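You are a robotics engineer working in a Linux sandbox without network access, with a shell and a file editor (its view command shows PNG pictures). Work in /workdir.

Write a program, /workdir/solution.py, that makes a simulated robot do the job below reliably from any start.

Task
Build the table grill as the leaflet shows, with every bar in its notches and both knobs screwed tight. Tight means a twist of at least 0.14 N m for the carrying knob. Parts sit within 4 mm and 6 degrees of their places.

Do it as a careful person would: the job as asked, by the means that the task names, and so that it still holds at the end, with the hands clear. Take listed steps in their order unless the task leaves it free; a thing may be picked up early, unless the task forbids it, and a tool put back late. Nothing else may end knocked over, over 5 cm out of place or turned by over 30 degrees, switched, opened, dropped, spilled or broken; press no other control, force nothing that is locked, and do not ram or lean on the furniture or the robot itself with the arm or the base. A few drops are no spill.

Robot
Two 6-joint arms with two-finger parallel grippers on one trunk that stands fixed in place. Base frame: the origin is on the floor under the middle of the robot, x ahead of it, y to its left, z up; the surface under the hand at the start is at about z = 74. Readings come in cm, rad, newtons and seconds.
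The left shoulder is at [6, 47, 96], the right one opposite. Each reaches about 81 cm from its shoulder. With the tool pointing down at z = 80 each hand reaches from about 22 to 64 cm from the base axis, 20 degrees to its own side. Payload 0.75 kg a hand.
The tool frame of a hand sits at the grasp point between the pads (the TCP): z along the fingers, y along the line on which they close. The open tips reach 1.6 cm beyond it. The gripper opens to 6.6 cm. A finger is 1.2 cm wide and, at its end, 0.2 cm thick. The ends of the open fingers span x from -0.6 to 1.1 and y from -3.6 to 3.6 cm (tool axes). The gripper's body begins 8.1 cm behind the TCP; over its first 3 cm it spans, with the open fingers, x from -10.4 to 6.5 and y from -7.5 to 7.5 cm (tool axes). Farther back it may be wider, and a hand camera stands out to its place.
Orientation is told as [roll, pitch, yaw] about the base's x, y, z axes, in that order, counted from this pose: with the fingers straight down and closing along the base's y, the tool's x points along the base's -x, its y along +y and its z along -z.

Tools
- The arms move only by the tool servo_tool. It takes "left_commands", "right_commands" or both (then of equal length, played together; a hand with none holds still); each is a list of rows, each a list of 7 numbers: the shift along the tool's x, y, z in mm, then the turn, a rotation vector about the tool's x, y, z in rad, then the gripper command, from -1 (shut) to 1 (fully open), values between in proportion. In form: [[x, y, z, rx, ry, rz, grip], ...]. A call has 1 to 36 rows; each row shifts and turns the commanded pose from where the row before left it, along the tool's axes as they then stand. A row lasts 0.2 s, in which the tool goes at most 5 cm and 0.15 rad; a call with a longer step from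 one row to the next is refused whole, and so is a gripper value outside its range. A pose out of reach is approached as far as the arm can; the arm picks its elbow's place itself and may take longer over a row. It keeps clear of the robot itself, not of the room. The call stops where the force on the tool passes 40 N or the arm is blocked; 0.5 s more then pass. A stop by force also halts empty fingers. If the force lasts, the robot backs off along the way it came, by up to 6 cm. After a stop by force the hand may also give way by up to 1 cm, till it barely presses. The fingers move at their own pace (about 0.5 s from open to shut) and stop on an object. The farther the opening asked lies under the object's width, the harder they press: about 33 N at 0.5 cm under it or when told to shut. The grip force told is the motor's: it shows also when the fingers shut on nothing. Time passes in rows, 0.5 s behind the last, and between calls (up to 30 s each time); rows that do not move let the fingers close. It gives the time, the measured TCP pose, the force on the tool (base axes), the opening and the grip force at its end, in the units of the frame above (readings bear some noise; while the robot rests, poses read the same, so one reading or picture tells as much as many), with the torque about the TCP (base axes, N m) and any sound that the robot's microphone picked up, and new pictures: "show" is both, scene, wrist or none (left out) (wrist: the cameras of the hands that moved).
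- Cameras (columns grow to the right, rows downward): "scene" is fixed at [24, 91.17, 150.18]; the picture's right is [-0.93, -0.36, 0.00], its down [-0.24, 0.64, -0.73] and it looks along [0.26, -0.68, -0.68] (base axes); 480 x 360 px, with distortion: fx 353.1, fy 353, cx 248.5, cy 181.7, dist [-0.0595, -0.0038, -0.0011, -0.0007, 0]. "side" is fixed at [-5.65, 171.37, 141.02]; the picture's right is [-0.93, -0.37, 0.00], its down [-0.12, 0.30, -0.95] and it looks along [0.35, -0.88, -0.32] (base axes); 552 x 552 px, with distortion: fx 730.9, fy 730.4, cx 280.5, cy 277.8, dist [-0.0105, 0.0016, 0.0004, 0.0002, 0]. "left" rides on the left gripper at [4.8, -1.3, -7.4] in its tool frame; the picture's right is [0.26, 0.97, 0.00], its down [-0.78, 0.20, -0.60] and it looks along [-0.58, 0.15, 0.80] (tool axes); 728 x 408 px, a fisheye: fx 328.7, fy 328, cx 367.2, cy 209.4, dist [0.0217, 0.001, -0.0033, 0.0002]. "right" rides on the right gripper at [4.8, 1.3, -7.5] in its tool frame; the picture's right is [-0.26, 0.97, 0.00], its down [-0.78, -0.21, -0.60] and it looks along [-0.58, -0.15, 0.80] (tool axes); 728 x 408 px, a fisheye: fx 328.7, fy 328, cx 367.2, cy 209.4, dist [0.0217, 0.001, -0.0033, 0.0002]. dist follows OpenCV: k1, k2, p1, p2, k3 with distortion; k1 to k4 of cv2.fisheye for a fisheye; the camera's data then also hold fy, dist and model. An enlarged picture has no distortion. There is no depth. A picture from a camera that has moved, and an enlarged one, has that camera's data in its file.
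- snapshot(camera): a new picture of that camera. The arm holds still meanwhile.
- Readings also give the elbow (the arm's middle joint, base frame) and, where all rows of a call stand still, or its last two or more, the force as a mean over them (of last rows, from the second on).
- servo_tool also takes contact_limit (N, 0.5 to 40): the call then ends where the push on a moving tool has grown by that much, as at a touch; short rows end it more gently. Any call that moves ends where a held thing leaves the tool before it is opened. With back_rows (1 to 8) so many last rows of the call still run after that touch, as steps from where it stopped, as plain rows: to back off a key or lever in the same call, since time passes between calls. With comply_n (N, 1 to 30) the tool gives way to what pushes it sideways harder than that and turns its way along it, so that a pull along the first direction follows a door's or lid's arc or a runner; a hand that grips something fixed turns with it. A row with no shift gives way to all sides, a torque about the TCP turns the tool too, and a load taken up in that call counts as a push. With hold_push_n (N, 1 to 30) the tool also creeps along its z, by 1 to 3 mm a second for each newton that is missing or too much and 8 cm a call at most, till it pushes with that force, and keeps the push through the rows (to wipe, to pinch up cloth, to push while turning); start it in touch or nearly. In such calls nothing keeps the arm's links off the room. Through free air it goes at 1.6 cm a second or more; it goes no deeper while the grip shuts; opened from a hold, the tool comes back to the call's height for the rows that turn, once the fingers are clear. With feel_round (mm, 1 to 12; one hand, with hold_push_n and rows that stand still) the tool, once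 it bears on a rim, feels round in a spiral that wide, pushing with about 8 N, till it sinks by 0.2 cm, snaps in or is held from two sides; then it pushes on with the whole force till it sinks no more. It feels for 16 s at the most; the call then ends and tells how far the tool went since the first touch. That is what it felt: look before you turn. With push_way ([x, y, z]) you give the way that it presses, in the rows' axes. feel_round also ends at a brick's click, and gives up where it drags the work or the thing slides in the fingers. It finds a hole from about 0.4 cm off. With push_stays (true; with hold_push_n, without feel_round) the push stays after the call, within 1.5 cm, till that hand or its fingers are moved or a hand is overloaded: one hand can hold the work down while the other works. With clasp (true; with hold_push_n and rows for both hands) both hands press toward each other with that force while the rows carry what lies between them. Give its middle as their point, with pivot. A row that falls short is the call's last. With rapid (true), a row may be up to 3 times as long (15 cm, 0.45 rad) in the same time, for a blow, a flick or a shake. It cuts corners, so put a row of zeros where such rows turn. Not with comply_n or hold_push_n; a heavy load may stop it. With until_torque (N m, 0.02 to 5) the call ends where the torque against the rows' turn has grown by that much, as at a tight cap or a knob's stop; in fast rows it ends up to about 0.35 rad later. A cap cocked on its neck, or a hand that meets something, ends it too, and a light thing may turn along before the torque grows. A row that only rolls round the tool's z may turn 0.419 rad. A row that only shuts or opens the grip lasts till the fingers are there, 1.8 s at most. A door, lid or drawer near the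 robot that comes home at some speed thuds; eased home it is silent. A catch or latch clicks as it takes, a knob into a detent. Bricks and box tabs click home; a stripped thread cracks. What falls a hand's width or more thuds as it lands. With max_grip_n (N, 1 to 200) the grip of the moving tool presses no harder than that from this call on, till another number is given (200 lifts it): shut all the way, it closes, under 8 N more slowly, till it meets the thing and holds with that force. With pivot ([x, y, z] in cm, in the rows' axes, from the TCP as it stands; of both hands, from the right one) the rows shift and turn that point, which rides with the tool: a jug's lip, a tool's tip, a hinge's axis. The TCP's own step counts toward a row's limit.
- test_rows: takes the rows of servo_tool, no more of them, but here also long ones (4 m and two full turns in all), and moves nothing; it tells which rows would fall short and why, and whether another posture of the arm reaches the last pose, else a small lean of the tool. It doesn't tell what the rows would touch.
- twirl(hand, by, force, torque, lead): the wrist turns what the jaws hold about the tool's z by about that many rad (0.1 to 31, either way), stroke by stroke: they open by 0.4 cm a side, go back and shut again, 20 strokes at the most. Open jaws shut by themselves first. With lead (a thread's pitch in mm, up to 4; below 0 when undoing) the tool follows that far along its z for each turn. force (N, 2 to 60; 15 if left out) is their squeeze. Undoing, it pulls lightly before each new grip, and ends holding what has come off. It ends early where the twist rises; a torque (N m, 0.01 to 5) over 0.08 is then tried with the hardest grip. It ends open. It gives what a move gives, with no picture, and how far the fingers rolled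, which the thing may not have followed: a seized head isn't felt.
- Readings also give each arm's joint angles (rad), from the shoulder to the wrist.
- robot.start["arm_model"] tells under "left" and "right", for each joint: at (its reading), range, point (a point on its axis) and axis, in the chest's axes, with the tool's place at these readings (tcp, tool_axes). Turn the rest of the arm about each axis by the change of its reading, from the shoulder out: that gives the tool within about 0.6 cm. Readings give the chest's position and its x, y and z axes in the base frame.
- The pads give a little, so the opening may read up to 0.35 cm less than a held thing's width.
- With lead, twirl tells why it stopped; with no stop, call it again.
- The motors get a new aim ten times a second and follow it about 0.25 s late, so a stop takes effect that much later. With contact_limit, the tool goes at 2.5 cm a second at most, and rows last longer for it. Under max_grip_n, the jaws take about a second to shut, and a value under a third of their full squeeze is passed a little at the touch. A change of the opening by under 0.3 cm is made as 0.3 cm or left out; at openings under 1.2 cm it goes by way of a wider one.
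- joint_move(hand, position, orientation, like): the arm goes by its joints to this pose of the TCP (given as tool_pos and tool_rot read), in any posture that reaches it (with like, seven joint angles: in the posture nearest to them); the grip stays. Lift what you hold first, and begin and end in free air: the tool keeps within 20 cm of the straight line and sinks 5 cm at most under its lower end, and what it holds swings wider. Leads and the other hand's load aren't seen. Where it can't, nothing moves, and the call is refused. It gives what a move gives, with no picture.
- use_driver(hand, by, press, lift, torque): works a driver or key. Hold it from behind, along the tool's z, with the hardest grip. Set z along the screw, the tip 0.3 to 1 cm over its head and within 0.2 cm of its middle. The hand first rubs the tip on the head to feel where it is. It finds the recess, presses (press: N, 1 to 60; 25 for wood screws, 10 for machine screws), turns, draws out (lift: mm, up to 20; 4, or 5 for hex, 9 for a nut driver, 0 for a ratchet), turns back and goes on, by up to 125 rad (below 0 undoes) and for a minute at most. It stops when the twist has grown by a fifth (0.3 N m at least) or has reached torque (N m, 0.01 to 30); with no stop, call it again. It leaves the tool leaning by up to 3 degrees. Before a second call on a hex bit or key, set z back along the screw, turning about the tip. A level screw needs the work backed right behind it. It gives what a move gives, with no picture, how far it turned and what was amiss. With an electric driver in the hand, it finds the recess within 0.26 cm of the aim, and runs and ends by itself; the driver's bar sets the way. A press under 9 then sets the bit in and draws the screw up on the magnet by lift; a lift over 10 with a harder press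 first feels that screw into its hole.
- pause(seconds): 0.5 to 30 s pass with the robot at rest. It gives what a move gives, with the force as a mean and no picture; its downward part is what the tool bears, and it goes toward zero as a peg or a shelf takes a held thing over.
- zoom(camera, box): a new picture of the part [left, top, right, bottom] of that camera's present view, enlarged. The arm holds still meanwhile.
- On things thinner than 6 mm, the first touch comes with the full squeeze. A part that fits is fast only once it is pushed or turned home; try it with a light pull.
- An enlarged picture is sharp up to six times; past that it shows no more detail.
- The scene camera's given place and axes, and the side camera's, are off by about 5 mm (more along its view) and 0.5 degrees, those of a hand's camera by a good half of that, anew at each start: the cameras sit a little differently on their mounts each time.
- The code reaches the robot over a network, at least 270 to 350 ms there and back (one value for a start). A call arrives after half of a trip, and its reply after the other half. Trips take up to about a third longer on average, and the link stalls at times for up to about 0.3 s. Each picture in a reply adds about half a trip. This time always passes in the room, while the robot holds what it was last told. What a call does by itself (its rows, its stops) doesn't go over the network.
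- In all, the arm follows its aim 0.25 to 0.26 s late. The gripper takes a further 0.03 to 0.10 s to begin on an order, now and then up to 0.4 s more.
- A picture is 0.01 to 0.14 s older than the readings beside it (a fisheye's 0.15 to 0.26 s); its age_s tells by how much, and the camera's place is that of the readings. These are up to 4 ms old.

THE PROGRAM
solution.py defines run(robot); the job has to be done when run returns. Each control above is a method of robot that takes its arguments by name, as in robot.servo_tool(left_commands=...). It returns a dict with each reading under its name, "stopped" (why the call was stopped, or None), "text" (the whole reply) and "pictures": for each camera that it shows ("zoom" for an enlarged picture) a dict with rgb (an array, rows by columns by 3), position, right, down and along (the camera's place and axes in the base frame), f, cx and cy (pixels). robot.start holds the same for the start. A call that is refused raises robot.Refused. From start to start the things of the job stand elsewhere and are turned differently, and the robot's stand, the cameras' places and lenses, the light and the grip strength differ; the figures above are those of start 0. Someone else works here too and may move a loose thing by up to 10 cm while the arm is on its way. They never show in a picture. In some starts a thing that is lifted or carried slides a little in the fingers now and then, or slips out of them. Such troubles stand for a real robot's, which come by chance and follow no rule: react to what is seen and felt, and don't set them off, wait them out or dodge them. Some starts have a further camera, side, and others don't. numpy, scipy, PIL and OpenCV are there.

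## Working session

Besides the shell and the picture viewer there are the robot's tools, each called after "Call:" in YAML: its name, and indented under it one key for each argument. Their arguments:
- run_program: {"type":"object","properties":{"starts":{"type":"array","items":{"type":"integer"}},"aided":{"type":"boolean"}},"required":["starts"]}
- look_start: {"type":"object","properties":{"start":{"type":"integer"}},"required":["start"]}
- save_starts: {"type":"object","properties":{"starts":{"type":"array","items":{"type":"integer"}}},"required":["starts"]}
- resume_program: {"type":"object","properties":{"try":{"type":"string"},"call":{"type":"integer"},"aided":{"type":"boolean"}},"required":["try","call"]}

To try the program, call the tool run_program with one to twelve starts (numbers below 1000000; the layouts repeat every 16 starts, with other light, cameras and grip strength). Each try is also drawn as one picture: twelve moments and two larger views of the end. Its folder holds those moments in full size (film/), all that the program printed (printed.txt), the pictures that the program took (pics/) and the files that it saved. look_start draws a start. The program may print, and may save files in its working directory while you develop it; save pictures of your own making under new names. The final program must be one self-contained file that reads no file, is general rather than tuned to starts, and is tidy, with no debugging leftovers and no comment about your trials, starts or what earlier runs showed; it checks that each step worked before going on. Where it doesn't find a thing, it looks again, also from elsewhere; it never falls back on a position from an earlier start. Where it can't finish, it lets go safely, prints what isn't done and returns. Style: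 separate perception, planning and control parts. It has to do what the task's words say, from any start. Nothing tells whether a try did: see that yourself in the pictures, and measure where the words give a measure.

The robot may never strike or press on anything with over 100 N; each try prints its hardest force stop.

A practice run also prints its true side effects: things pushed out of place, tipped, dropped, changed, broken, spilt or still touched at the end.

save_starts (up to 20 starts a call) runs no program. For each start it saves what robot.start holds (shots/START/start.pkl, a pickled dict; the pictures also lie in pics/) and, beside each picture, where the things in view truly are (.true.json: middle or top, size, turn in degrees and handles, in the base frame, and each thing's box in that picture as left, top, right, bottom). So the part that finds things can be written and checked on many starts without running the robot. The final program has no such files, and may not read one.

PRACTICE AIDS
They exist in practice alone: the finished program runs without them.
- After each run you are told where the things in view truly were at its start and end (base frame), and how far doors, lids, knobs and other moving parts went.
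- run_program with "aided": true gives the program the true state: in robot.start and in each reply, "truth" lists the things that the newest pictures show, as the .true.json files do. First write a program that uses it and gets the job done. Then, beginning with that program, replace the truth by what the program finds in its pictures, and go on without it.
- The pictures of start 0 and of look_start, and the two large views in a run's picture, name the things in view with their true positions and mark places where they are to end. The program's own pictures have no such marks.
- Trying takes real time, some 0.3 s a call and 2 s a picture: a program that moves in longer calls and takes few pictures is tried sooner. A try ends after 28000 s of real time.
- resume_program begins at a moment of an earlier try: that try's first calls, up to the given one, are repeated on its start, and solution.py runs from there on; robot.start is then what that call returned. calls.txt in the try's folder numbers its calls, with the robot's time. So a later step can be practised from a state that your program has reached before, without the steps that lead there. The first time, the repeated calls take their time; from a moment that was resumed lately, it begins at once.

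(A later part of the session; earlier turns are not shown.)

```bash
cd /workdir/dev; cat src/30_measure.py src/45_gauge.py
```

```text
# ======================================================================================
# Perception: pictures, and measuring a pose by fitting a model's edges to them
# ======================================================================================

class View:
    """A picture from a hand camera, with its lens, its pose T and what stands in its way."""

    def __init__(self, picture, side, read, gap, balls):
        self.rgb = picture["rgb"]
        self.side, self.read, self.gap, self.balls = side, read, round(gap, 1), balls
        self.size = np.array(self.rgb.shape[1::-1])
        self.lens = picture.get("dist") if picture.get("model") == "fisheye" else None
        self.focal = np.array([picture["f"], picture.get("fy", picture["f"])])
        self.centre = np.array([picture["cx"], picture["cy"]]) + (0.0 if self.lens is None else 0.5)
        self.T = self.mount = np.eye(4)
        self.tone = cv2.GaussianBlur(8 * np.sqrt(self.rgb.astype("f4") + 4), (0, 0), 0.8)
        rng = np.random.default_rng(0)
        spots = rng.uniform(0.2 * self.size, 0.8 * self.size, (400, 2))
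        self.noise = max(0.08, float(np.median(self.profiles(spots, unit(rng.normal(size=(400, 2))), 3, 3.0))))

    @property
    def eye(self):
        return self.T[:3, 3]

    def distortion(self, angle):
        return 1 + sum(k * angle ** (2 * i + 2) for i, k in enumerate(self.lens))

    def pixels(self, X):
        C = (X - self.eye) @ self.T[:3, :3]
        if self.lens is None:
            return C[..., :2] / np.maximum(C[..., 2:], 1e-3) * self.focal + self.centre
        radius = np.hypot(C[..., 0], C[..., 1]) + 1e-9
        angle = np.minimum(np.arctan2(radius, C[..., 2]), 1.5)
        return C[..., :2] * (angle * self.distortion(angle) / radius)[..., None] * self.focal + self.centre

    def rays(self, pixels):
        xy = (pixels - self.centre) / self.focal
        if self.lens is not None:
            radius = np.linalg.norm(xy, axis=1) + 1e-9
            angle = np.minimum(radius / self.distortion(radius / self.distortion(radius)), 1.5)
            xy = xy * (np.tan(angle) / radius)[:, None]
        return unit(np.c_[xy, np.ones(len(xy))]) @ self.T[:3, :3].T

    def frames(self, pixels, margin=4):
        inside = ((pixels > margin) & (pixels < self.size - 1 - margin)).all(-1)
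        return inside if self.lens is None else inside & (np.linalg.norm(pixels - self.centre, axis=-1) < 345)

    def shows(self, X, others=()):
        """Which points lie in the picture and behind neither the robot nor one of the other things."""
        shown = self.frames(self.pixels(X))
        shown[shown] = in_sight(X[shown], self.T @ inv(self.mount), self.mount, self.gap, self.balls, others)
        return shown

    def profiles(self, pixels, normals, reach, length):
        """The strength of an edge across each pixel's normal, at the offsets -reach to reach."""
        tangents = np.c_[-normals[:, 1], normals[:, 0]] * np.reshape(length, (-1, 1))
        across = np.arange(-reach - 1, reach + 2)[None, :, None] * normals[:, None]
        total = 0
        for along in (-1, -0.5, 0, 0.5, 1):
            at = ((pixels + along * tangents)[:, None] + across).astype("f4")
            total = total + cv2.remap(self.tone, at, None, cv2.INTER_LINEAR, borderMode=cv2.BORDER_REPLICATE)
        slope = (total[:, 2:] - total[:, :-2]) / 10
        grey = slope.mean(2)
        return np.sqrt(grey ** 2 + ((slope - grey[..., None]) ** 2).sum(2))


def in_sight(X, tool, mount, gap, balls, others):
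    """Which points a hand's camera sees past its own fingers, the other arm's balls and the other things."""
    eye = (tool @ mount)[:3, 3]
    seen = np.ones(len(X), bool)
    bodies = [(fingers(gap), tool, 0.1)] if gap >= 0 else []
    for body, T, grow in bodies + [(thing.shape, thing.T, 0.04) for thing in others]:
        back = inv(T)
        seen[seen] = ~body.hides(apply(back, eye), apply(back, X[seen]), grow)
    if len(balls):
        rays, centres = X[seen] - eye, balls[:, :3] - eye
        square, dots = (rays * rays).sum(1)[:, None], rays @ centres.T
        along = np.clip(dots / square, 0, 1)
        seen[seen] = ((centres * centres).sum(1) - 2 * along * dots + along ** 2 * square > (balls[:, 3] + 0.1) ** 2).all(1)
    return seen


class Outline:
    """The edge samples of a shape that show in one view, and how they move with the shape."""

    def __init__(self, view, shape, T, others, most=700):
        index = shape.visible(apply(inv(T), view.eye))
        index = index[view.shows(apply(T, shape.points[index]), others)]
        if len(index) > most:
            index = np.random.default_rng(0).choice(index, most, replace=False)
        self.view, self.points = view, shape.points[index]
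        self.steps = shape.directions[index] * shape.spacing[index, None]
        self.put(T)

    def __len__(self):
        return len(self.points)

    def put(self, T):
        X = apply(T, self.points)
        self.pixels = self.view.pixels(X)
        tangents = (self.view.pixels(X + 0.02 * self.steps @ T[:3, :3].T) - self.pixels) / 0.02
        self.length = np.linalg.norm(tangents, axis=1)
        self.normals = unit(np.c_[tangents[:, 1], -tangents[:, 0]])
        shift = np.stack([((self.view.pixels(X + 0.01 * axis) - self.pixels) * self.normals).sum(1) / 0.01
                          for axis in T[:3, :3].T], 1)
        self.jacobian = np.c_[shift, np.cross(self.points, shift)]
        self.weight = np.minimum(1, self.length / 4)

    def profiles(self, reach):
        return self.view.profiles(self.pixels, self.normals, reach, np.clip(self.length / 2, 1, 5))

    def nearest_edges(self, spread):
        """For each sample the offset in pixels of the best edge near by, and its weight."""
        reach = int(3 * spread) + 2
        strength = self.profiles(reach)
        before, here, after = strength[:, :-2], strength[:, 1:-1], strength[:, 2:]
        offset = np.arange(1 - reach, reach) + np.clip(
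            0.5 * (before - after) / np.minimum(before - 2 * here + after, -1e-6), -0.5, 0.5)
        clear = np.maximum(here / self.view.noise - 2, 0)
        clear /= clear + 3
        score = np.where((here >= before) & (here > after), clear * np.exp(-0.5 * (offset / spread) ** 2), 0)
        best = np.arange(len(score)), score.argmax(1)
        return offset[best], np.where(score[best] > 1e-3, clear[best], 0) * self.weight


@dataclass
class Fit:
    """A measured pose, the share of the model's edges found there, and the covariance of its twist."""
    T: np.ndarray
    share: float = 0.0
    count: int = 0
    covariance: np.ndarray = field(default_factory=lambda: np.eye(6))

    def error_at(self, points):
        """The largest standard error among these points of the model."""
        slopes = [np.c_[np.eye(3), np.cross(np.eye(3), point).T] for point in points]
        return max(math.sqrt(np.trace(J @ self.covariance @ J.T)) for J in slopes)


def freedom(shift, turn, frame=None):
    """How a pose may be off: a column for each standard error, given in a frame of the model."""
    spread = np.diag(np.r_[np.broadcast_to(shift, 3), np.broadcast_to(turn, 3)])
    return spread if frame is None else adjoint(frame) @ spread


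def search_edges(outlines, T0, free, rng):
    """Anneals toward the pose whose outline lies on the most edges; returns it in standard errors."""
    z, width = np.zeros(free.shape[1]), 1.0
    while True:
        for outline in outlines:
            outline.put(T0 @ twist(free @ z))
        tables, blurs = [], []
        for outline in outlines:
            J = outline.jacobian @ free
            spread = width * math.sqrt((J * J).sum(1).mean())
            blur = max(0.8, spread / 4)
            reach = int(min(90, 3 * spread + 6 * blur))
            strength = outline.profiles(reach)
            strength = cv2.GaussianBlur(strength / (strength + 1.0 + 3 * outline.view.noise), (0, 1), blur)
            strength -= 0.7 * cv2.GaussianBlur(strength, (0, 1), 6 * blur)
            some = rng.permutation(len(J))[:300]
            tables.append((J[some].astype("f4"), (strength * outline.weight[:, None])[some] * len(J) / len(some), reach))
            blurs.append(blur)
        mean, covariance = np.zeros(len(z)), np.eye(len(z)) * width ** 2
        for _ in range(3):
            trials = rng.multivariate_normal(mean, covariance, 900)
            score = -0.002 * sum(map(len, outlines)) * ((z + trials) ** 2).sum(1)
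            for J, strength, reach in tables:
                column = np.clip(np.rint(trials.astype("f4") @ J.T).astype(int) + reach, 0, 2 * reach)
                score += strength[np.arange(len(J)), column].sum(1)
            best = trials[np.argsort(-score)[:30]]
            mean, covariance = best.mean(0), 1.5 * np.cov(best.T) + 1e-4 * width ** 2 * np.eye(len(z))
        z, width = z + mean, width * 0.45
        if max(blurs) < 1.3:
            return z


def fit(shape, T0, free, views, others=(), tries=2):
    """Measures a shape's pose near T0.  With no tries it only settles on the nearest edges."""
    def outlines_at(T):
        return [outline for outline in (Outline(view, shape, T, others) for view in views) if len(outline) > 5]

    best, first, rng = Fit(T0), outlines_at(T0), np.random.default_rng(0)
    for attempt in range(tries + 1 if first else 0):
        z = search_edges(first, T0, free, rng) if attempt else np.zeros(free.shape[1])
        outlines = outlines_at(T0 @ twist(free @ z)) if attempt else first
        if not outlines:
            continue
        for spread in (3.0, 2.0, 1.4, 1.0, 1.0):
            for outline in outlines:
                outline.put(T0 @ twist(free @ z))
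            offset, weight = (np.concatenate(part) for part in zip(*(o.nearest_edges(spread) for o in outlines)))
            J, step = np.concatenate([outline.jacobian for outline in outlines]) @ free, np.zeros(len(z))
            for scale in (1.0, 0.7, 0.5, 0.5):
                robust = weight / (1 + ((offset - J @ step) / (scale * spread)) ** 2) ** 2 / spread ** 2
                information = J.T @ (J * robust[:, None]) + np.eye(len(z))
                step = np.linalg.solve(information, J.T @ (robust * offset) - z)
            z = z + step
        expected = np.concatenate([outline.weight for outline in outlines])
        share = np.minimum(2 * weight, expected) @ np.exp(-0.5 * (offset / 0.8) ** 2) / expected.sum()
        if share > best.share:
            best = Fit(T0 @ twist(free @ z), share, len(offset), free @ np.linalg.inv(information) @ free.T)
    return best


# ======================================================================================
# Perception: where the arms and their cameras truly are
# ======================================================================================

class Calibration:
    """The errors of one arm: joint offsets, sag under its own weight, and the camera's mount."""
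    SPREAD = np.r_[0.02, 0.008, 0.01, 0.03, 0.035, 0.05, [0.0015, 0.003, 0.008, 0.008], [0.04] * 3, [0.003] * 3]

    def __init__(self, side, mount):
        self.side, self.measured_mount, self.errors = side, mount, np.zeros(len(self.SPREAD))

    @property
    def mount(self):
        return self.measured_mount @ twist(self.errors[10:])

    def offsets(self, q):
        return self.errors[:6] + np.r_[0, self.errors[6:10], 0] * gravity_torques(self.side, q)

    def camera(self, read):
        return tool_pose(self.side, read + self.offsets(read)) @ self.mount

    def place(self, view):
        view.T, view.mount = self.camera(view.read), self.mount
        return view

    def measure_mount(self, views):
        """Finds the camera's place on the hand from the fingers in its pictures."""
        found = []
        for view in views:
            ends = Shape(finger_solids(view.gap, whole=False), 0.12, lambda X: X[:, 2] > (-2.6 + 2.0 * (X[:, 0] > 1.2)))
            gap, balls, view.gap, view.balls = view.gap, view.balls, -1, ()
            seen = fit(ends, view.T @ inv(self.mount), freedom(0.3, 0.005, self.mount), [view])
            view.gap, view.balls = gap, balls
            found.append((seen.share, untwist(inv(self.mount) @ inv(seen.T) @ view.T)))
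        top = max(share for share, _ in found)
        if top > 0.4:
            self.measured_mount = self.mount @ twist(np.median([d for share, d in found if share > 0.8 * top], axis=0))


def calibrate(calibrations, sightings):
    """Fits both arms' errors to sightings (view, fit) of the resting firebox; returns its pose."""
    relative = [inv(view.T) @ seen.T for view, seen in sightings]
    floors = [freedom(0.04, 0.0015, inv(T)) for T in relative]
    weights = [np.linalg.inv(np.linalg.cholesky(2 * seen.covariance + floor @ floor.T))
               for (_, seen), floor in zip(sightings, floors)]
    start = sightings[0][1].T
    spread = np.r_[Calibration.SPREAD, Calibration.SPREAD, 10, 10, 1]

    def misfits(z):
        errors = z * spread
        calibrations["left"].errors, calibrations["right"].errors = np.split(errors[:-3], 2)
        T = upright(start[0, 3] + errors[-3], start[1, 3] + errors[-2], yaw_of(start) + errors[-1])
        return T, np.array([W @ untwist(inv(T) @ calibrations[view.side].camera(view.read) @ Z)
                            for (view, _), Z, W in zip(sightings, relative, weights)])

    z = np.zeros(len(spread))
    for scale in (1000, 30, 8, 5):
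        misfit = misfits(z)[1]
        J = np.stack([(misfits(z + 1e-4 * step)[1] - misfit).ravel() / 1e-4 for step in np.eye(len(z))], 1)
        robust = np.repeat(1 / (1 + (misfit ** 2).sum(1) / scale ** 2), 6)
        z = z - np.linalg.solve(J.T @ (J * robust[:, None]) + np.eye(len(z)), J.T @ (robust * misfit.ravel()) + z)
    return misfits(z)[0]


# ======================================================================================
# Perception: the firebox, and a part against the grill
# ======================================================================================

def sight_firebox(view, poses, slack):
    """The firebox in a view that is not yet calibrated, near one of the poses and either way round."""
    guesses = [T @ upright(0, 0, flip, 0) for T in poses for flip in (0, np.pi)]
    return max((fit(shape_of("firebox"), T, np.c_[freedom([slack, slack, 0.4], [0.02, 0.02, 0.05 * slack]),
                                                  freedom(0.15, 0.015, inv(T) @ view.T)], [view]) for T in guesses),
               key=lambda seen: seen.share)


def agreeing(sightings):
    """The sightings of the firebox that agree with most others on which side is its front."""
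    fronts = np.array([seen.T[:3, 1] * seen.share for _, seen in sightings])
    lead = fronts[(fronts @ fronts.sum(0)).argmax()]
    return [sighting for sighting, front in zip(sightings, fronts) if front @ lead > 0]


def hold_freedom(hold, slack=1.0):
    """A held part lies between the pads, but may have slid along them and swung."""
    return freedom([0.25 * slack, 0.1, 0.25 * slack], [0.02, 0.04 * slack, 0.015], inv(hold) @ pose(None, FINGERTIP))


def misplacement(part, T):
    """How far a part is from a pose: at its middle, in height at its worst corner, and in angle."""
    D = inv(T) @ part.T
    if part.kind in ROUND or D[0, 0] < 0:
        D = D @ upright(0, 0, -yaw_of(D) if part.kind in ROUND else np.pi, 0)
    corners, centre = part.shape.corners, part.shape.centre
    return (np.linalg.norm(apply(D, centre) - centre), np.abs((apply(D, corners) - corners)[:, 2]).max(),
            np.linalg.norm(rotvec(D[:3, :3])))


class Gauge:
    """Measures against the grill as built so far, so that the errors of the arms cancel."""

    def __init__(self, bench):
        self.bench, self.built, self.grill = bench, [], shape_of("firebox")

    def anchor(self, view, part, slack=0.2):
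        """The firebox as one view shows it; the part only stands in the way."""
        firebox = self.bench.firebox
        built = [(thing, id(thing.seat)) for thing in self.bench.but(part) if thing.seat is not None]
        if built != self.built:
            self.built, self.grill = built, Shape(firebox.shape.solids + [
                solid.moved(inv(firebox.T) @ thing.T) for thing, _ in built for solid in thing.shape.solids], 0.6)
        T = laid_down(firebox.T, UPRIGHT)
        free = np.c_[freedom([slack, slack, 0.1], [0.003, 0.003, slack / 20]), freedom(0.05, 0.004, inv(T) @ view.T)]
        return fit(self.grill, T, free, [view], self.bench.but(firebox, *[thing for thing, _ in built]))

    def measure(self, part, free, near, far):
        """Fits a part in the far camera's view and then in the near one's, both set right by the grill."""
        anchors = [self.anchor(view, part) for view in (near, far)]
        if anchors[0].share > 0.3:
            self.bench.move(self.bench.firebox, anchors[0].T)
        far.T = self.bench.firebox.T @ inv(anchors[1].T) @ far.T
        best, floor = Fit(part.T), freedom(0.04, 0.003, pose(None, part.shape.centre))
        for view, anchor in zip((far, near), anchors[::-1]):
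            seen = fit(part.shape, best.T, free, [view], self.bench.but(part))
            if anchor.share > 0.3 and seen.share > 0.35 and seen.count > 15:
                best, free = seen, np.linalg.cholesky(9 * seen.covariance + floor @ floor.T)
        return best
```

```bash
cd /workdir/dev; cat src/70_control.py src/80_job.py
```

```text
# ======================================================================================
# Control
# ======================================================================================

class Arm:
    """One arm: its readings, its command, and what it holds.

    The joints are soft and stick: each stays put until its command leads it by a dead band.  The
    command is therefore sent that much ahead, with a bias that is learnt from every move.
    """
    BAND = np.array([0.0018, 0.0048, 0.0022, 0.002, 0.0026, 0.0016])
    BAND_PER_TORQUE = np.array([0.0, 0.0019, 0.0012, 0.0, 0.0, 0.0])
    SAG_PER_TORQUE = np.array([0.0, -0.0012, -0.0006, 0.0, 0.0, 0.0])

    def __init__(self, side, start):
        self.side = side
        self.note(start)
        picture = start["pictures"][side]
        camera = pose(nearest_rotation(np.c_[picture["right"], picture["down"], picture["along"]]), picture["position"])
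        self.calibration = Calibration(side, inv(tool_pose(side, self.read)) @ camera)
        self.focal, self.picture_size = picture["f"], np.array(picture["rgb"].shape[1::-1])
        self.command, self.way, self.bias = self.read.copy(), np.zeros(6), np.zeros(6)
        self.opening = WIDE_OPEN
        self.held, self.hold = None, None

    def note(self, reply):
        R = Rotation.from_euler("xyz", reply[self.side + "_tool_rot"]).as_matrix() @ FINGERS_DOWN
        self.read = joints_for(self.side, pose(R, reply[self.side + "_tool_pos"]))
        self.gap = max(0.0, reply[self.side + "_finger_gap"])

    @property
    def q(self):
        return self.read + self.calibration.offsets(self.read)

    @property
    def T(self):
        return tool_pose(self.side, self.q)

    @property
    def rig(self):
        if self.held is None:
            return Rig(self.side, self.gap)
        points = self.held.shape.points
        return Rig(self.side, self.gap, apply(self.hold, points[::1 + len(points) // 120]))

    def band(self, read):
        return self.BAND + self.BAND_PER_TORQUE * np.abs(gravity_torques(self.side, read))

    def rest(self, read):
        """The command that would hold the joints at a reading if they had no friction."""
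        return read + self.bias + self.SAG_PER_TORQUE * gravity_torques(self.side, read)

    def lead(self, postures):
        """The commands that take the joints through these postures, and the way each slides last."""
        commands, command, way, at = [], self.command, self.way, self.read
        for q in postures:
            goal = q - self.calibration.offsets(q)
            moves = np.abs(goal - at) > np.where((goal - at) * way > 0, 0.0002, 0.0008)
            way, at = np.where(moves, np.sign(goal - at), way), np.where(moves, goal, at)
            command = np.where(moves, self.rest(goal) + way * self.band(goal), command)
            commands.append(command)
        return commands, way

    def learn(self, before):
        """After a free move from the reading before: the joints that slid show their bias."""
        surplus = self.command - self.rest(self.read) - self.way * self.band(self.read)
        slid = np.abs(self.read - before) > 0.003
        self.bias += 0.55 * surplus * (slid | (self.way * surplus > 0))


def paced(paths, speed):
    """Resamples the arms' paths, which have equally many postures, into rows that ease in and out."""
    lengths = 0
    for side, path in paths.items():
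        poses = [tool_pose(side, q) for q in path]
        steps = [untwist(inv(A) @ B) for A, B in zip(poses, poses[1:])]
        lengths = np.maximum(lengths, [max(np.linalg.norm(d[:3]), 32 * np.linalg.norm(d[3:]), 20 * np.abs(b - a).max())
                                       for d, a, b in zip(steps, path, path[1:])])
    covered = np.r_[0, np.cumsum(lengths + 1e-9)]
    pace = np.ones(1)
    while speed * pace.sum() < covered[-1]:
        ramp = np.arange(len(pace) + 1)
        pace = np.minimum(1, np.minimum(0.35 * (ramp + 1), 0.12 * 2.0 ** ramp[::-1]))
    marks = np.cumsum(pace) / pace.sum() * covered[-1]
    return {side: np.stack([np.interp(marks, covered, joint) for joint in np.transpose(path)], 1)
            for side, path in paths.items()}


class Control:
    """Moves the arms and takes the pictures."""

    def __init__(self, robot):
        self.robot = robot
        self.arms = {side: Arm(side, robot.start) for side in SHOULDERS}

    def other(self, arm):
        return self.arms["left" if arm.side == "right" else "right"]

    def note(self, reply):
        for arm in self.arms.values():
            arm.note(reply)
            if arm.held:
                arm.held.T = arm.T @ arm.hold
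        return reply

    def send(self, commands, **options):
        """Plays the arms' joint commands as rows; returns why the robot stopped, or None."""
        arms = [self.arms[side] for side in commands]
        rows, before = [], [arm.command for arm in arms]
        for after in zip(*commands.values()):
            for parts in itertools.count(1):
                poses = [[tool_pose(arm.side, a + t * (b - a)) for t in np.linspace(0, 1, parts + 1)]
                         for arm, a, b in zip(arms, before, after)]
                steps = np.array([[untwist(inv(A) @ B) for A, B in zip(way, way[1:])] for way in poses])
                if np.linalg.norm(steps[..., :3], axis=-1).max() < 4.9 and np.linalg.norm(steps[..., 3:], axis=-1).max() < 0.147:
                    break
            rows += list(steps.transpose(1, 0, 2) * [10, 10, 10, 1, 1, 1])
            before = after
        for first in range(0, len(rows), 36):
            lists = {arm.side + "_commands": [row[i].tolist() + [2 * arm.opening / WIDE_OPEN - 1] for row in rows[first:first + 36]]
                     for i, arm in enumerate(arms)}
            stopped = self.note(self.robot.servo_tool(**lists, **options))["stopped"]
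            if stopped:
                for arm in arms:
                    arm.command, arm.way = arm.read.copy(), np.zeros(6)
                return stopped
        for arm, command in zip(arms, before):
            arm.command = command
        return None

    def follow(self, paths, speed=4.0, free=True):
        """Moves the arms along their paths at this many cm a row; free tells that nothing is touched."""
        commands, before = {}, {side: self.arms[side].read for side in paths}
        for side, postures in paced(paths, speed).items():
            arm = self.arms[side]
            commands[side], arm.way = arm.lead(postures)
            commands[side].append(commands[side][-1])
        stopped = self.send(commands)
        if stopped:
            raise Trouble(f"the arm was stopped: {stopped}")
        if free:
            for side in paths:
                self.arms[side].learn(before[side])

    def slide(self, arm, T, speed=1.5, free=True):
        """Moves the tool straight to a pose."""
        self.follow({arm.side: straight(arm.side, arm.T, T)}, speed, free)

    def settle(self, arm, T, tolerance=0.06, tries=4):
        """Corrects the tool's pose until it is within the tolerance; returns what is left."""
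        for attempt in range(tries + 1):
            off = untwist(inv(T) @ arm.T)
            left = math.hypot(np.linalg.norm(off[:3]), 8 * np.linalg.norm(off[3:]))
            if left < tolerance or attempt == tries:
                return left
            self.slide(arm, T, 1.0)

    def relax(self, arms):
        """Takes the push out of the arms' commands."""
        for arm in arms:
            arm.way = np.zeros(6)
        self.send({arm.side: [arm.rest(arm.read)] * 2 for arm in arms})

    def set_fingers(self, openings, force=200):
        for side, opening in openings.items():
            self.arms[side].opening = min(WIDE_OPEN, max(0.0, opening))
        self.send({side: [self.arms[side].command] * 2 for side in openings}, max_grip_n=force)

    def picture(self, arm, window=None):
        """A view from the arm's camera, enlarged where a window of its picture is given."""
        if window is None:
            picture = self.robot.snapshot(camera=arm.side)["pictures"][arm.side]
        else:
            picture = self.robot.zoom(camera=arm.side, box=[int(edge) for edge in window])["pictures"]["zoom"]
        other = self.other(arm)
        return arm.calibration.place(View(picture, arm.side, arm.read, arm.gap, arm_balls(other.side, other.q, other.gap)))


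# ======================================================================================
# The job
# ======================================================================================

# Where the left camera stands and looks in the survey; the right one's are mirrored.
SURVEY = [((28, 48, 112), (45, 56)), ((40, 42, 112), (60, 50)), ((25, 32, 112), (38, 36)),
          ((40, 24, 112), (60, 28)), ((25, 16, 112), (36, 17)), ((27, 4, 114), (45, 0))]
# Views of the firebox for the calibration: azimuth from the shoulder, elevation, distance and roll.
ROUND_TRIP = [(0.7, 1.0, 30, -0.8), (0, 1.2, 32, 0.9), (-0.7, 0.9, 30, 0), (0, 0.75, 30, -1.2), (0.3, 1.1, 26, 1.6)]
PARKING = {side: joints_for(side, pose(FINGERS_DOWN, (30, shoulder[1], 106))) for side, shoulder in SHOULDERS.items()}
# How far a part goes down from where it first meets its seat.
DEPTH = {"brick": 0.6, "cup": 1.0, "gutter": 1.0, "frame": 2.6, "bearer": 1.8, "bar": 1.1, "back plate": 2.2, "knob": 1.2}
SQUEEZE = {"cup": 12}


class Job:
    def __init__(self, robot):
        self.control = Control(robot)
        self.arms = self.control.arms
        self.bench = Bench([], None)
        self.gauge = Gauge(self.bench)

    # ---- Moving about ------------------------------------------------------------------

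    def obstacles(self, arm):
        other = self.control.other(arm)
        return Obstacles(self.bench.but(arm.held, other.held), other.rig.balls(other.q))

    def make_room(self, arm, postures):
        """Sends the other arm aside if it is in the way of these postures."""
        other = self.control.other(arm)
        if ball_gaps(np.concatenate([arm.rig.balls(q) for q in postures]), other.rig.balls(other.q)).min() < 3.0:
            self.go(other, PARKING[other.side])

    def go(self, arm, q):
        """Takes an arm through free air to a posture."""
        if sweep(arm.q, q) < 0.3:
            return
        other = self.control.other(arm)
        way = route(arm.rig, arm.q, q, self.obstacles(arm))
        if way is None and other.held is None and sweep(other.q, PARKING[other.side]) > 3:
            aside = route(other.rig, other.q, PARKING[other.side], self.obstacles(other))
            if aside:
                self.control.follow({other.side: filled(aside)})
                way = route(arm.rig, arm.q, q, self.obstacles(arm))
        if way is None:
            raise Trouble(f"the {arm.side} arm finds no free way")
        self.control.follow({arm.side: filled(way)}, 3.0 if arm.held else 4.0)

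    def open_wide(self, arm):
        if arm.opening < WIDE_OPEN:
            self.control.set_fingers({arm.side: WIDE_OPEN})

    def look(self, arm, eye, target, roll=0.0):
        """A view from the eye at the target, or None where the arm cannot get there."""
        obstacles = self.obstacles(arm)
        postures = [q for q in aimed(arm.side, arm.calibration.mount, np.array(eye, float), np.array(target, float))
                    if tool_pose(arm.side, q)[2, 3] > TABLE + 15 and obstacles.clearance(arm_balls(arm.side, q, WIDE_OPEN)) > 2]
        if not postures:
            return None
        self.go(arm, min(postures, key=lambda q: abs(wrap(q[5] - q[0] - roll)) + 0.3 * abs(q[3])))
        self.open_wide(arm)
        return self.control.picture(arm)

    # ---- Finding everything ------------------------------------------------------------

    def survey(self):
        """Looks over the table, calibrates both arms on the firebox, and charts the things."""
        views, sightings = [], []
        calibrations = {side: arm.calibration for side, arm in self.arms.items()}
        for arm in self.arms.values():
            self.go(self.control.other(arm), PARKING[self.control.other(arm).side])
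            sign = np.sign(SHOULDERS[arm.side][1])
            new = [self.look(arm, np.multiply(eye, (1, sign, 1)), (x, sign * y, TABLE)) for eye, (x, y) in SURVEY]
            new = [view for view in new if view]
            arm.calibration.measure_mount(new[:4])
            chart = Chart([arm.calibration.place(view) for view in new][-3:], [], np.full((len(MAP_X), len(MAP_Y)), 9.0))
            guesses = chart.candidates("firebox", UPRIGHT, 3)
            seen = sight_firebox(new[-1], [T for score, T in guesses if score > 0.8 * guesses[0][0]], 1.2)
            sightings.append((new[-1], seen))
            T = calibrate(calibrations, agreeing(sightings))
            toward = SHOULDERS[arm.side] - T[:3, 3]
            for azimuth, elevation, distance, roll in ROUND_TRIP:
                target = T[:3, 3] + 3 * UP
                eye = target + distance * bearing(math.atan2(toward[1], toward[0]) + sign * azimuth, elevation)
                view = self.look(arm, eye, target, sign * roll)
                if view:
                    new.append(view)
                    sightings.append((view, sight_firebox(view, [T], 0.8)))
                    T = calibrate(calibrations, agreeing(sightings))
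            views += new
        chart = Chart([calibrations[view.side].place(view) for view in views], [Thing("firebox", T)])
        chart.find("leaflet", 1, slack=1.0)
        chart.find("rack", 1, parts=RACK_SLOTS, slack=1.0)
        for kind, seats in sorted(STEPS, key=lambda step: step[0] == "gutter"):
            if kind not in PLATES:
                chart.find(kind, len(seats))
        self.bench.things, self.bench.table = chart.known, chart.table

    # ---- Taking and leaving ------------------------------------------------------------

    def reach_for(self, arm, thing, grip, width):
        """Measures a thing from close by and sets the open fingers round it."""
        T = thing.T @ grip
        self.make_room(arm, [joints_for(arm.side, shifted(T, up * UP)) for up in (0, 10)])
        self.go(arm, lookout(arm.side, T, self.obstacles(arm)))
        self.open_wide(arm)
        self.locate(arm, thing)
        T = thing.T @ grip
        self.control.set_fingers({arm.side: width + PLAY_TO_TAKE})
        self.go(arm, joints_for(arm.side, shifted(T, 4 * UP)))
        self.control.slide(arm, shifted(T, 2 * UP))
        self.control.settle(arm, shifted(T, 2 * UP), 0.15)
        self.control.slide(arm, T, 1.0)
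        if self.control.settle(arm, T, 0.12, 2) > 0.4:
            raise Trouble(f"the fingers do not get round the {thing.kind}")

    def locate(self, arm, thing):
        view = self.control.picture(arm)
        lean = 0.03 if thing.kind in PLATES else 0.006
        free = freedom([0.4, 0.4, 0.25], [lean, 0.006, 0.3 / max(thing.shape.radius, 5.0)], pose(None, thing.shape.centre))
        seen = fit(thing.shape, thing.T, free, [view], self.bench.but(thing), 3)
        if seen.share < 0.35:
            raise Trouble(f"the {thing.kind} is not where it was")
        self.bench.move(thing, seen.T)
        return seen

    def take(self, arm, part, grip):
        width = PINCHES[part.kind][0]
        self.reach_for(arm, part, grip, width)
        hold = inv(arm.T) @ part.T
        self.control.set_fingers({arm.side: 0.0}, SQUEEZE.get(part.kind, 200))
        if not width - 0.45 < arm.gap < width + 0.3:
            raise Trouble(f"the fingers missed the {part.kind}")
        rise = 2.5 + (DEPTH[part.kind] if part.seat is not None else 1.4 if part.carrier else 0.0)
        arm.held, arm.hold = part, twist(untwist(hold @ grip) * [1, 0, 1, 0, 1, 0]) @ inv(grip)
        part.carrier = part.seat = None
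        self.control.slide(arm, shifted(arm.T, rise * UP), 1.0)

    def let_go(self, arm):
        part, T = arm.held, arm.T
        arm.held = None
        self.control.set_fingers({arm.side: PINCHES[part.kind][0] + PLAY_TO_LEAVE})
        self.control.slide(arm, shifted(T, 4 * UP), 1.0)

    def put_on_table(self, arm, goal):
        part, T = arm.held, goal @ inv(arm.hold)
        self.make_room(arm, [joints_for(arm.side, shifted(T, up * UP)) for up in (0, 8)])
        self.go(arm, joints_for(arm.side, shifted(T, 3 * UP)))
        self.control.slide(arm, shifted(T, 0.8 * UP))
        self.control.slide(arm, shifted(T, -0.6 * UP), 0.5, free=False)
        self.let_go(arm)
        part.T = laid_down(part.T, UPRIGHT)

    # ---- Seating -----------------------------------------------------------------------

    def post_watcher(self, arm, part, postures):
        """Brings the other arm to where it sees the part that this one holds, clear of these postures."""
        watcher = self.control.other(arm)
        obstacles = Obstacles(self.bench.things, np.concatenate([arm.rig.balls(q) for q in postures + [arm.q]]))
        self.go(watcher, best_viewpoint(watcher, arm, part, self.bench, obstacles))
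        self.open_wide(watcher)

    def measure(self, arm, part, free):
        """Measures a part by the grill with both cameras; the arm is the one beside it."""
        watcher = self.control.other(arm)
        far = self.control.picture(watcher, window(watcher, part))
        return self.gauge.measure(part, free, self.control.picture(arm), far)

    def measure_held(self, arm):
        part = arm.held
        for slack in (1.0, 3.0):
            seen = self.measure(arm, part, hold_freedom(arm.hold, slack))
            if seen.share:
                part.T, arm.hold = seen.T, inv(arm.T) @ seen.T
                return
        raise Trouble(f"the {part.kind} is not seen in the hand")

    def seated(self, part, seat):
        middle, height, angle = misplacement(part, self.bench.firebox.T @ seat)
        return middle < 0.28 and height < 0.3 and angle < 0.07

    def seat(self, arm, seat, turn):
        """Lowers the held part into its seat, guided by both cameras."""
        part, depth = arm.held, DEPTH[arm.held.kind]

        def tool_at(x, y, z):
            T = self.bench.firebox.T @ shifted(seat, (x, y, z)) @ turn @ inv(arm.hold)
            if joint_room(joints_for(arm.side, T)) < -0.2:
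                raise Trouble(f"the {part.kind} has turned too far in the fingers")
            return T

        postures = [joints_for(arm.side, tool_at(0, 0, z)) for z in (0, depth + 2.0)]
        self.make_room(arm, postures)
        self.go(arm, joints_for(arm.side, tool_at(0, 1.2 * (part.kind == "back plate"), depth + 2.0)))
        self.post_watcher(arm, part, postures)
        self.measure_held(arm)
        for _ in range(4):
            self.control.slide(arm, tool_at(0, 0, depth + 1.2), 1.0)
            for _ in range(3):
                self.control.slide(arm, tool_at(0, 0, depth + 0.5), 1.0)
                self.control.settle(arm, tool_at(0, 0, depth + 0.5))
                self.measure_held(arm)
                if misplacement(part, tool_at(0, 0, depth + 0.5) @ arm.hold)[0] < 0.12:
                    break
            self.control.slide(arm, tool_at(0, 0, -0.3), 0.5, free=False)
            if part.kind == "knob":
                return
            for radius in (0.15, 0.3):
                if (inv(self.bench.firebox.T @ seat) @ part.T)[2, 3] > 0.25:
                    circle = [(0, 0)] + [(radius * math.cos(a), radius * math.sin(a)) for a in np.arange(9) * np.pi / 4] + [(0, 0)]
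                    self.control.follow({arm.side: [joints_for(arm.side, tool_at(x, y, -0.5)) for x, y in circle]}, 0.15, False)
            self.measure_held(arm)
            if self.seated(part, seat):
                return
        raise Trouble(f"the {part.kind} does not go into its seat")

    def confirm(self, arm, part):
        """Checks that a part which has been let go sits in its seat."""
        seen = self.measure(arm, part, freedom(0.15, 0.02, pose(None, part.shape.centre)))
        part.T = seen.T
        if not (seen.share and self.seated(part, part.seat)):
            part.seat = None
            raise Trouble(f"the {part.kind} did not stay in its seat")

    def carry_out(self, plan):
        arm, part = self.arms[plan.side], plan.part
        if plan.seat is None:
            self.take(arm, part, plan.grip)
            self.put_on_table(arm, plan.goal)
            return
        turn = inv(self.bench.firebox.T @ plan.seat) @ plan.goal
        self.take(arm, part, plan.grip)
        self.seat(arm, plan.seat, turn)
        if part.kind == "knob":
            self.screw(arm)
        self.let_go(arm)
        part.carrier, part.seat = self.bench.firebox, plan.seat
        self.confirm(arm, part)

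    def screw(self, arm):
        reply = self.control.note(self.control.robot.twirl(hand=arm.side, by=25.0, force=15, torque=0.25, lead=1.0))
        print(reply["text"])

    # ---- Bringing the firebox within reach -----------------------------------------------

    def drag(self, drag):
        firebox, grips, arms = self.bench.firebox, grips_of("firebox"), list(self.arms.values())
        for arm in arms:
            self.reach_for(arm, firebox, grips.poses[drag.rows[arm.side], 0], grips.width[drag.rows[arm.side]])
            if np.linalg.norm((firebox.T - drag.path[0])[:2, 3]) > 1.0:
                raise Trouble("the firebox has been moved")
        self.control.set_fingers({side: 0.0 for side in self.arms})
        holds = {arm.side: inv(drag.path[0]) @ arm.T for arm in arms}
        path = drag.path
        for _ in range(4):
            self.control.follow({side: [joints_for(side, T @ hold) for T in path] for side, hold in holds.items()}, 0.8, False)
            now = pose_between(*[[apply(T, FINGERTIP) for T in tools] for tools in (holds.values(), [arm.T for arm in arms])])
            self.bench.move(firebox, now)
            lag = drag.path[-1] @ inv(now)
            if np.linalg.norm(apply(lag @ now, firebox.shape.corners) - apply(now, firebox.shape.corners), axis=1).max() < 0.5:
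                break
            path = [now, lag @ path[-1]]
        self.control.relax(arms)
        self.control.set_fingers({side: grips.width[row] + PLAY_TO_TAKE for side, row in drag.rows.items()})
        self.control.follow({arm.side: [arm.q, joints_for(arm.side, shifted(arm.T, 4 * UP))] for arm in arms}, 1.0)
        self.go(arms[0], lookout(arms[0].side, now @ holds[arms[0].side], self.obstacles(arms[0])))
        self.open_wide(arms[0])
        self.locate(arms[0], firebox)

    def bring_firebox(self):
        for _ in range(3):
            drag = plan_drag(self.bench)
            if drag is None:
                return
            for _ in range(8):
                errand = next_errand(self.bench, drag.path)
                if errand is None:
                    break
                self.carry_out(errand)
            self.drag(drag)

    def build(self):
        self.survey()
        self.bring_firebox()
        for kind, seats in STEPS:
            while not all(self.bench.occupant(seat) for seat in seats):
                self.carry_out(self.bench.next_transfer(kind, seats))
        for arm in self.arms.values():
            self.go(arm, PARKING[arm.side])


def run(robot):
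    Job(robot).build()
```

```bash
cd /workdir/dev; cat src/60_plan.py src/62_drag.py
```

```text
# ======================================================================================
# Planning: grips.  Costs are arrays over [arm, grip, symmetry of the thing].
# ======================================================================================

SIDES = list(SHOULDERS)
NEVER, RELAY = 1e3, 4.0
PLAY_TO_TAKE, PLAY_TO_LEAVE = 1.2, 1.0

# For each kind: its width between the pads, and the spots (along, height) for the fingertips.
PINCHES = {
    "brick": (5.2, [(0, 1.3), (1.5, 1.3), (3.0, 1.3)]),
    "cup": (3.2, [(0, 1.7)]),
    "gutter": (2.2, [(0, 0.7), (2.0, 0.7), (4.0, 0.7), (8.0, 0.7)]),
    "frame": (0.4, [(0, 6.0), (1.8, 6.0), (3.6, 5.7), (5.8, 5.7)]),
    "bearer": (0.4, [(0, 1.6), (3.6, 0.8), (7.2, 0.8)]),
    "bar": (1.8, [(0, 0.9), (2.0, 0.9), (3.5, 0.9), (6.3, 0.9)]),
    "back plate": (0.26, [(0, 9.2), (3.0, 9.2), (6.0, 9.2)]),
    "knob": (3.0, [(0, 2.6)]),
}
# The firebox is held by its walls: their widths, their middles, and the spots along them.
HANDLES = [(1.5, upright(s * 11.85, 0, np.pi / 2, 0), [(0, 3.3), (2.2, 3.3), (4.2, 3.3)]) for s in (-1, 1)] + [
    (1.92, upright(0, 7.66, 0, 0), [(0, 3.3), (4.0, 3.3), (8.0, 3.3)]), (0.3, upright(0, -6.85, 0, 0), [(3.6, 3.3), (9.0, 3.3)])]


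class Grips:
    """The ways to hold a kind of thing, as poses of the tool in the thing's frame."""

    def __init__(self, kind):
        handles = HANDLES if kind == "firebox" else [(PINCHES[kind][0], UPRIGHT, PINCHES[kind][1])]
        order = 1 if kind == "firebox" else 16 if kind in ROUND else 2
        tilts = np.radians(np.arange(-60 if kind == "firebox" else 0, 61, 10))
        point = np.zeros(3) if kind == "knob" else FINGERTIP
        rows = []
        for (width, frame, spots), tilt, flip in itertools.product(handles, tilts, (0, np.pi)):
            R = about(1, tilt) @ FINGERS_DOWN @ about(2, flip)
            for along, height in {(s * along, height) for along, height in spots for s in (-1, 1)}:
                rows.append((frame @ pose(R, (along, 0, height) - R @ point), width, tilt, along))
        poses, self.width, tilt, along = map(np.array, zip(*rows))
        self.kind, self.vertical = kind, tilt == 0
        self.turns = np.array([pose(about(2, k * 2 * np.pi / order)) for k in range(order)])
        self.poses = self.turns @ poses[:, None]
        self.cost = 0.5 * (tilt / 0.6) ** 2 + (kind != "firebox") * (along / 5.0) ** 2
        itself = Obstacles([Thing(kind, upright(60, 0, z=2 * TABLE))])
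        self.cost[itself.clearance(self.balls(upright(60, 0, z=2 * TABLE), 0.1, 0.0))[:, 0] < 0] = NEVER

    def balls(self, T, play, doubt=0.02):
        """The open hand in every grip on a thing at T, swollen by the doubt far from the fingertips."""
        balls = np.array([hand_balls(round(width + play, 1)) for width in self.width])[:, None]
        tools = T @ self.poses
        X = balls[..., :3] @ tools[..., :3, :3].swapaxes(-1, -2) + tools[..., None, :3, 3]
        radii = balls[..., 3:] + doubt * (FINGERTIP[2] - balls[..., 2:3])
        return np.concatenate([X, np.broadcast_to(radii, X.shape[:-1] + (1,))], -1)

    def crowding(self, T, obstacles, play):
        room = obstacles.clearance(self.balls(T, play), 1.2)
        return np.where(room > 0.1, 0.15 / np.maximum(room, 0.1), NEVER)

    def strain(self, T, least=0.04):
        """How near to their limits the arms come, in the grips and above them; T may be a stack of poses."""
        tools = T[..., None, None, :, :] @ self.poses
        room = np.stack([np.minimum(*(joint_room(joints_for(side, shifted(tools, lift * UP))) for lift in (0, 4.5)))
                         for side in SIDES], -3)
        return np.where(room > least, 0.15 / np.maximum(room, least), NEVER)

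    def to_take(self, T, obstacles):
        return self.cost[:, None] + self.strain(T) + self.crowding(T, obstacles, PLAY_TO_TAKE)

    def to_leave(self, T, obstacles, seated):
        return self.strain(T) + self.crowding(T, obstacles, PLAY_TO_LEAVE) + self.awkward(seated)

    def awkward(self, seated):
        """A knob is screwed on with the tool along its axis."""
        return NEVER * (seated and self.kind == "knob") * ~self.vertical[:, None]


grips_of = lru_cache(None)(Grips)


# ======================================================================================
# Planning: which part goes where
# ======================================================================================

@dataclass
class Transfer:
    """One arm takes a part in a grip and leaves it at a goal, which may be a seat on the firebox."""
    part: Thing
    side: str
    grip: np.ndarray
    goal: np.ndarray
    seat: np.ndarray = None


def transfer(part, take, leave, goal, seat=None):
    """The best transfer for the given costs of taking and of leaving."""
    grips = grips_of(part.kind)
    arm, row = np.unravel_index((take.min(-1) + leave.min(-1)).argmin(), take.shape[:2])
    first, last = take[arm, row].argmin(), leave[arm, row].argmin()
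    return Transfer(part, SIDES[arm], grips.poses[row, first], goal @ grips.turns[last] @ inv(grips.turns[first]), seat)


def pair_costs(kind, takes, leaves):
    """For [part, seat]: the cost of one transfer, and the cost when a part may also be handed on."""
    takes, leaves = np.min(takes, -1), np.min(leaves, -1)
    direct = (takes[:, None] + leaves[None]).min((-1, -2))
    relayed = RELAY + takes.min((-1, -2))[:, None] + leaves.min((-1, -2))[None]
    return direct, direct if kind in PLATES else np.minimum(direct, relayed)


def cells(X):
    return np.rint((np.asarray(X)[..., :2] - (MAP_X[0], MAP_Y[0])) / CELL).astype("i4")


def distance_map(things):
    """For each cell of the table, how far it lies from the nearest of these things."""
    free = np.ones((len(MAP_X), len(MAP_Y)), "u1")
    for thing in things:
        cv2.fillConvexPoly(free, cv2.convexHull(cells(apply(thing.T, thing.shape.corners))[:, ::-1].copy()), 0)
    return ndimage.distance_transform_edt(free) * CELL


def room_on(distances, kind, T, below=99.0):
    """The least value of a map under a thing, or under its lowest part; T may be a stack of poses."""
    points = shape_of(kind).points
    points = points[points[:, 2] < below]
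    points = points[::1 + len(points) // 150]
    i, j = np.moveaxis(cells(points @ T[..., :3, :3].swapaxes(-1, -2) + T[..., None, :3, 3]), -1, 0)
    return distances[np.clip(i, 0, len(MAP_X) - 1), np.clip(j, 0, len(MAP_Y) - 1)].min(-1)


class Bench:
    """What is known of the table and of the things on it, and the plans that follow from it."""

    def __init__(self, things, table):
        self.things, self.table = things, table

    @property
    def firebox(self):
        return self.all("firebox")[0]

    def all(self, kind):
        return [thing for thing in self.things if thing.kind == kind]

    def but(self, *left_out):
        return [thing for thing in self.things if thing not in left_out]

    def occupant(self, seat):
        return next((thing for thing in self.things if thing.seat is seat), None)

    def move(self, thing, T):
        """Puts a thing, with all that it carries, at a new pose."""
        change = T @ inv(thing.T)
        for other in self.things:
            if other is thing or other.carrier is thing:
                other.T = change @ other.T

    def taking(self, part):
        return grips_of(part.kind).to_take(part.T, Obstacles(self.but(part)))

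    def next_transfer(self, kind, seats):
        """The transfer that best brings a step forward; a seated part may be moved on to a farther seat."""
        grips, parts = grips_of(kind), self.all(kind)
        takes = [self.taking(part) for part in parts]
        goals = [self.firebox.T @ seat for seat in seats]
        leaves = [grips.to_leave(goal, Obstacles(self.but(self.occupant(seat))), True) for goal, seat in zip(goals, seats)]
        direct, costs = pair_costs(kind, takes, leaves)
        stays = np.array([[part.seat is seat for seat in seats] for part in parts])
        pairs = [(i, j) for i, j in zip(*linear_sum_assignment(np.where(stays, -1.0, costs))) if not self.occupant(seats[j])]
        for i, j in sorted(pairs, key=lambda pair: (direct[pair] >= NEVER, -leaves[pair[1]].min())):
            if direct[i, j] < NEVER:
                return transfer(parts[i], takes[i], leaves[j], goals[j], seats[j])
            plan = self.to_spot(parts[i], leaves[j]) if costs[i, j] < NEVER else None
            if plan:
                return plan
        raise Trouble(f"no arm can bring a {kind} to its place")

    def to_spot(self, part, onward=None, ghosts=()):
        """A transfer to a free spot of the table, from which the part can go on at the given costs."""
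        grips, things = grips_of(part.kind), self.but(part) + list(ghosts)
        yaws = [0.0] if part.kind in ROUND else np.arange(6) * np.pi / 6
        spots = np.array([upright(*spot) for spot in itertools.product(range(22, 62, 2), range(-50, 51, 2), yaws)])
        room = room_on(np.minimum(self.table, distance_map(things)), part.kind, spots)
        spots, room = spots[room > 2.0], room[room > 2.0]
        take, obstacles = self.taking(part), Obstacles(things)
        onward = grips.cost[:, None] + (np.zeros(take.shape) if onward is None else onward)

        def both_ways(leave, again):
            return (take.min(-1) + leave.min(-1)).min((-1, -2)) + (again.min(-1) + onward.min(-1)).min((-1, -2))

        strain = grips.strain(spots, 0.1)
        rough = both_ways(strain, strain) + 2 / np.minimum(room, 5) + 0.01 * np.linalg.norm(spots[:, :3, 3] - part.middle, axis=1)
        best, plan = NEVER, None
        for n in np.argsort(rough)[:60]:
            if rough[n] < best:
                leave = strain[n] + grips.crowding(spots[n], obstacles, PLAY_TO_TAKE)
                cost = rough[n] + both_ways(leave, leave) - both_ways(strain[n], strain[n])
                if cost < best:
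                    best, plan = cost, transfer(part, take, leave, spots[n])
        return plan


# ======================================================================================
# Planning: where the firebox is to stand so that the arms reach all its seats, and how
# both hands drag it there
# ======================================================================================

@dataclass
class Drag:
    """The poses that the firebox passes, and each hand's row among its grips."""
    path: np.ndarray
    rows: dict


@lru_cache(None)
def seat_crowding():
    """For each kind and seat, what the grill built so far adds to the cost of each grip."""
    F = upright(100, 0)
    built, costs = [Thing("firebox", F)], {}
    for kind, seats in STEPS:
        grips, new = grips_of(kind), [Thing(kind, F @ seat) for seat in seats]
        built += new
        costs[kind] = [grips.crowding(part.T, Obstacles([thing for thing in built if thing is not part]), PLAY_TO_LEAVE)
                       + grips.awkward(True) for part in new]
    return costs


def seat_costs(kind, poses):
    """The costs of leaving a part, by [pose of the firebox, seat], with some reach to spare."""
    return np.stack([grips_of(kind).strain(poses @ seat, 0.12) + crowding
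                     for seat, crowding in zip(dict(STEPS)[kind], seat_crowding()[kind])], 1)


def building_costs(bench, poses):
    """For each pose of the firebox, what all the transfers would cost."""
    total, kinds = np.zeros(len(poses)), ["firebox"] + [kind for kind, _ in STEPS]
    for kind in sorted(kinds[1:], key=lambda kind: kind not in PLATES):
        later = Obstacles([thing for thing in bench.things if thing.kind not in kinds[:kinds.index(kind) + 1]])
        takes = [grips_of(kind).to_take(part.T, later) for part in bench.all(kind)]
        takes = [take if take.min() < NEVER else 0 * take for take in takes]
        alive = np.flatnonzero(total < NEVER)
        for n, leaves in zip(alive, seat_costs(kind, poses[alive]) if takes else ()):
            costs = pair_costs(kind, takes, leaves)[1]
            total[n] += costs[linear_sum_assignment(costs)].sum()
    return total


def drag_paths(A, B):
    """Some ways over the table from one pose to another: straight, or bowed, and turning early or late."""
    a, b, turn = A[:2, 3], B[:2, 3], wrap(yaw_of(B) - yaw_of(A))
    steps = np.linspace(0, 1, 3 + int(max(np.linalg.norm(b - a), 14 * abs(turn)) / 1.5))
    for bow, power in itertools.product(((0, 0), (0, 3), (-3, 0), (0, -3), (0, 6)), (1.0, 2.5, 0.5)):
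        yield np.array([upright(*(a + t * (b - a) + 4 * t * (1 - t) * np.array(bow)), yaw_of(A) + turn * t ** power) for t in steps])


def handles_for(path, obstacles):
    """The rows of two grips, far enough apart, in which the hands can take the firebox along a path."""
    grips = grips_of("firebox")
    costs = (grips.cost[:, None] + grips.strain(path, 0.1).max(0))[..., 0]
    if costs.min(1).max() < NEVER:
        costs += np.max([grips.crowding(T, obstacles, PLAY_TO_TAKE)[:, 0] for T in path[[0, len(path) // 2, -1]]], 0)
        tips = grips.poses[:, 0, :3, 3]
        apart = np.linalg.norm(tips[:, None] - tips, axis=2)
        costs = costs[0, :, None] + costs[1] + 0.1 * np.maximum(24 - apart, 0) + 0.3 * np.linalg.norm(
            tips[:, None, :2] + tips[:, :2], axis=2) / 2 + NEVER * (apart < 15)
        for rows in itertools.islice(zip(*np.unravel_index(np.argsort(costs, axis=None), costs.shape)), 40):
            left, right = ([arm_balls(side, joints_for(side, T @ grips.poses[row, 0]), 3.0) for T in path[::3]]
                           for side, row in zip(SIDES, rows))
            if costs[rows] < NEVER and all(ball_gaps(a, b).min() > 3.0 for a, b in zip(left, right)):
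                return dict(zip(SIDES, rows))
    return None


def too_near(distances, path):
    room = room_on(distances, "firebox", path)
    return room.min() < min(1.5, room[0] - 0.1)


def plan_drag(bench):
    """The drag that makes the building easiest, or None where the firebox had best stay."""
    start = laid_down(bench.firebox.T, UPRIGHT)
    loose = [thing for thing in bench.things if thing.kind in PINCHES and thing.carrier is None]
    fixed = [thing for thing in bench.but(bench.firebox, *loose) if thing.carrier is not bench.firebox]
    free = np.minimum(MAP_X[:, None] - STAND.high[0], distance_map(fixed))
    distances = [distance_map([thing]) for thing in loose]
    poses = np.array([upright(x, y, yaw_of(start) + turn) for x, y, turn in itertools.product(
        range(28, 52, 2), range(-14, 13, 2), np.radians(np.arange(-104, 105, 8)))])
    poses = poses[(room_on(free, "firebox", poses) > 2.0) & (room_on(bench.table, "firebox", poses, 1.0) > 2.5)]
    efforts = [3.0 + 0.05 * np.linalg.norm(T[:3, 3] - start[:3, 3]) + abs(wrap(yaw_of(T) - yaw_of(start))) for T in poses]
    costs = building_costs(bench, poses) + efforts + 2.0 * (room_on(bench.table, "firebox", poses) < 0.5)
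    least = costs + sum(RELAY * (room_on(distance, "firebox", poses) < 1.5) for distance in distances)
    best, plan = building_costs(bench, start[None])[0], None
    for n in np.argsort(least)[:200]:
        for path in drag_paths(start, poses[n]) if least[n] < min(best, NEVER) else ():
            in_the_way = [thing for thing, distance in zip(loose, distances) if too_near(distance, path)]
            cost = costs[n] + RELAY * len(in_the_way)
            if cost < best and not too_near(free, path) and room_on(bench.table, "firebox", path, 1.0).min() > 2.5:
                rows = handles_for(path, Obstacles(bench.but(bench.firebox, *in_the_way)))
                if rows:
                    best, plan = cost, Drag(path, rows)
    return plan


def next_errand(bench, path):
    """A transfer that is due before the drag: of a part that lies in the way, or out of its seat's reach."""
    grill = [Thing("firebox", path[-1])] + [Thing(kind, path[-1] @ seat) for kind, seats in STEPS for seat in seats]
    ghosts = grill + [Thing("firebox", T) for T in path[:-1:2]]
    for kind in ("knob", "cup", "gutter", "brick", "bar"):
        parts, leaves = bench.all(kind), seat_costs(kind, path[-1:])[0]
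        blocking = [too_near(distance_map([part]), path) for part in parts]
        takes = [bench.taking(part) if blocks or kind not in ROUND else grips_of(kind).to_take(
            part.T, Obstacles(bench.but(part, bench.firebox) + (grill if kind == "knob" else grill[:1])))
            for part, blocks in zip(parts, blocking)]
        direct, costs = pair_costs(kind, takes, leaves)
        for i, j in zip(*linear_sum_assignment(np.where(np.c_[blocking], costs.clip(RELAY), costs))):
            if blocking[i] or (kind in ROUND and direct[i, j] >= NEVER):
                plan = bench.to_spot(parts[i], leaves[j], ghosts) or (blocking[i] and bench.to_spot(parts[i], None, ghosts))
                if plan:
                    return plan
    return None
```

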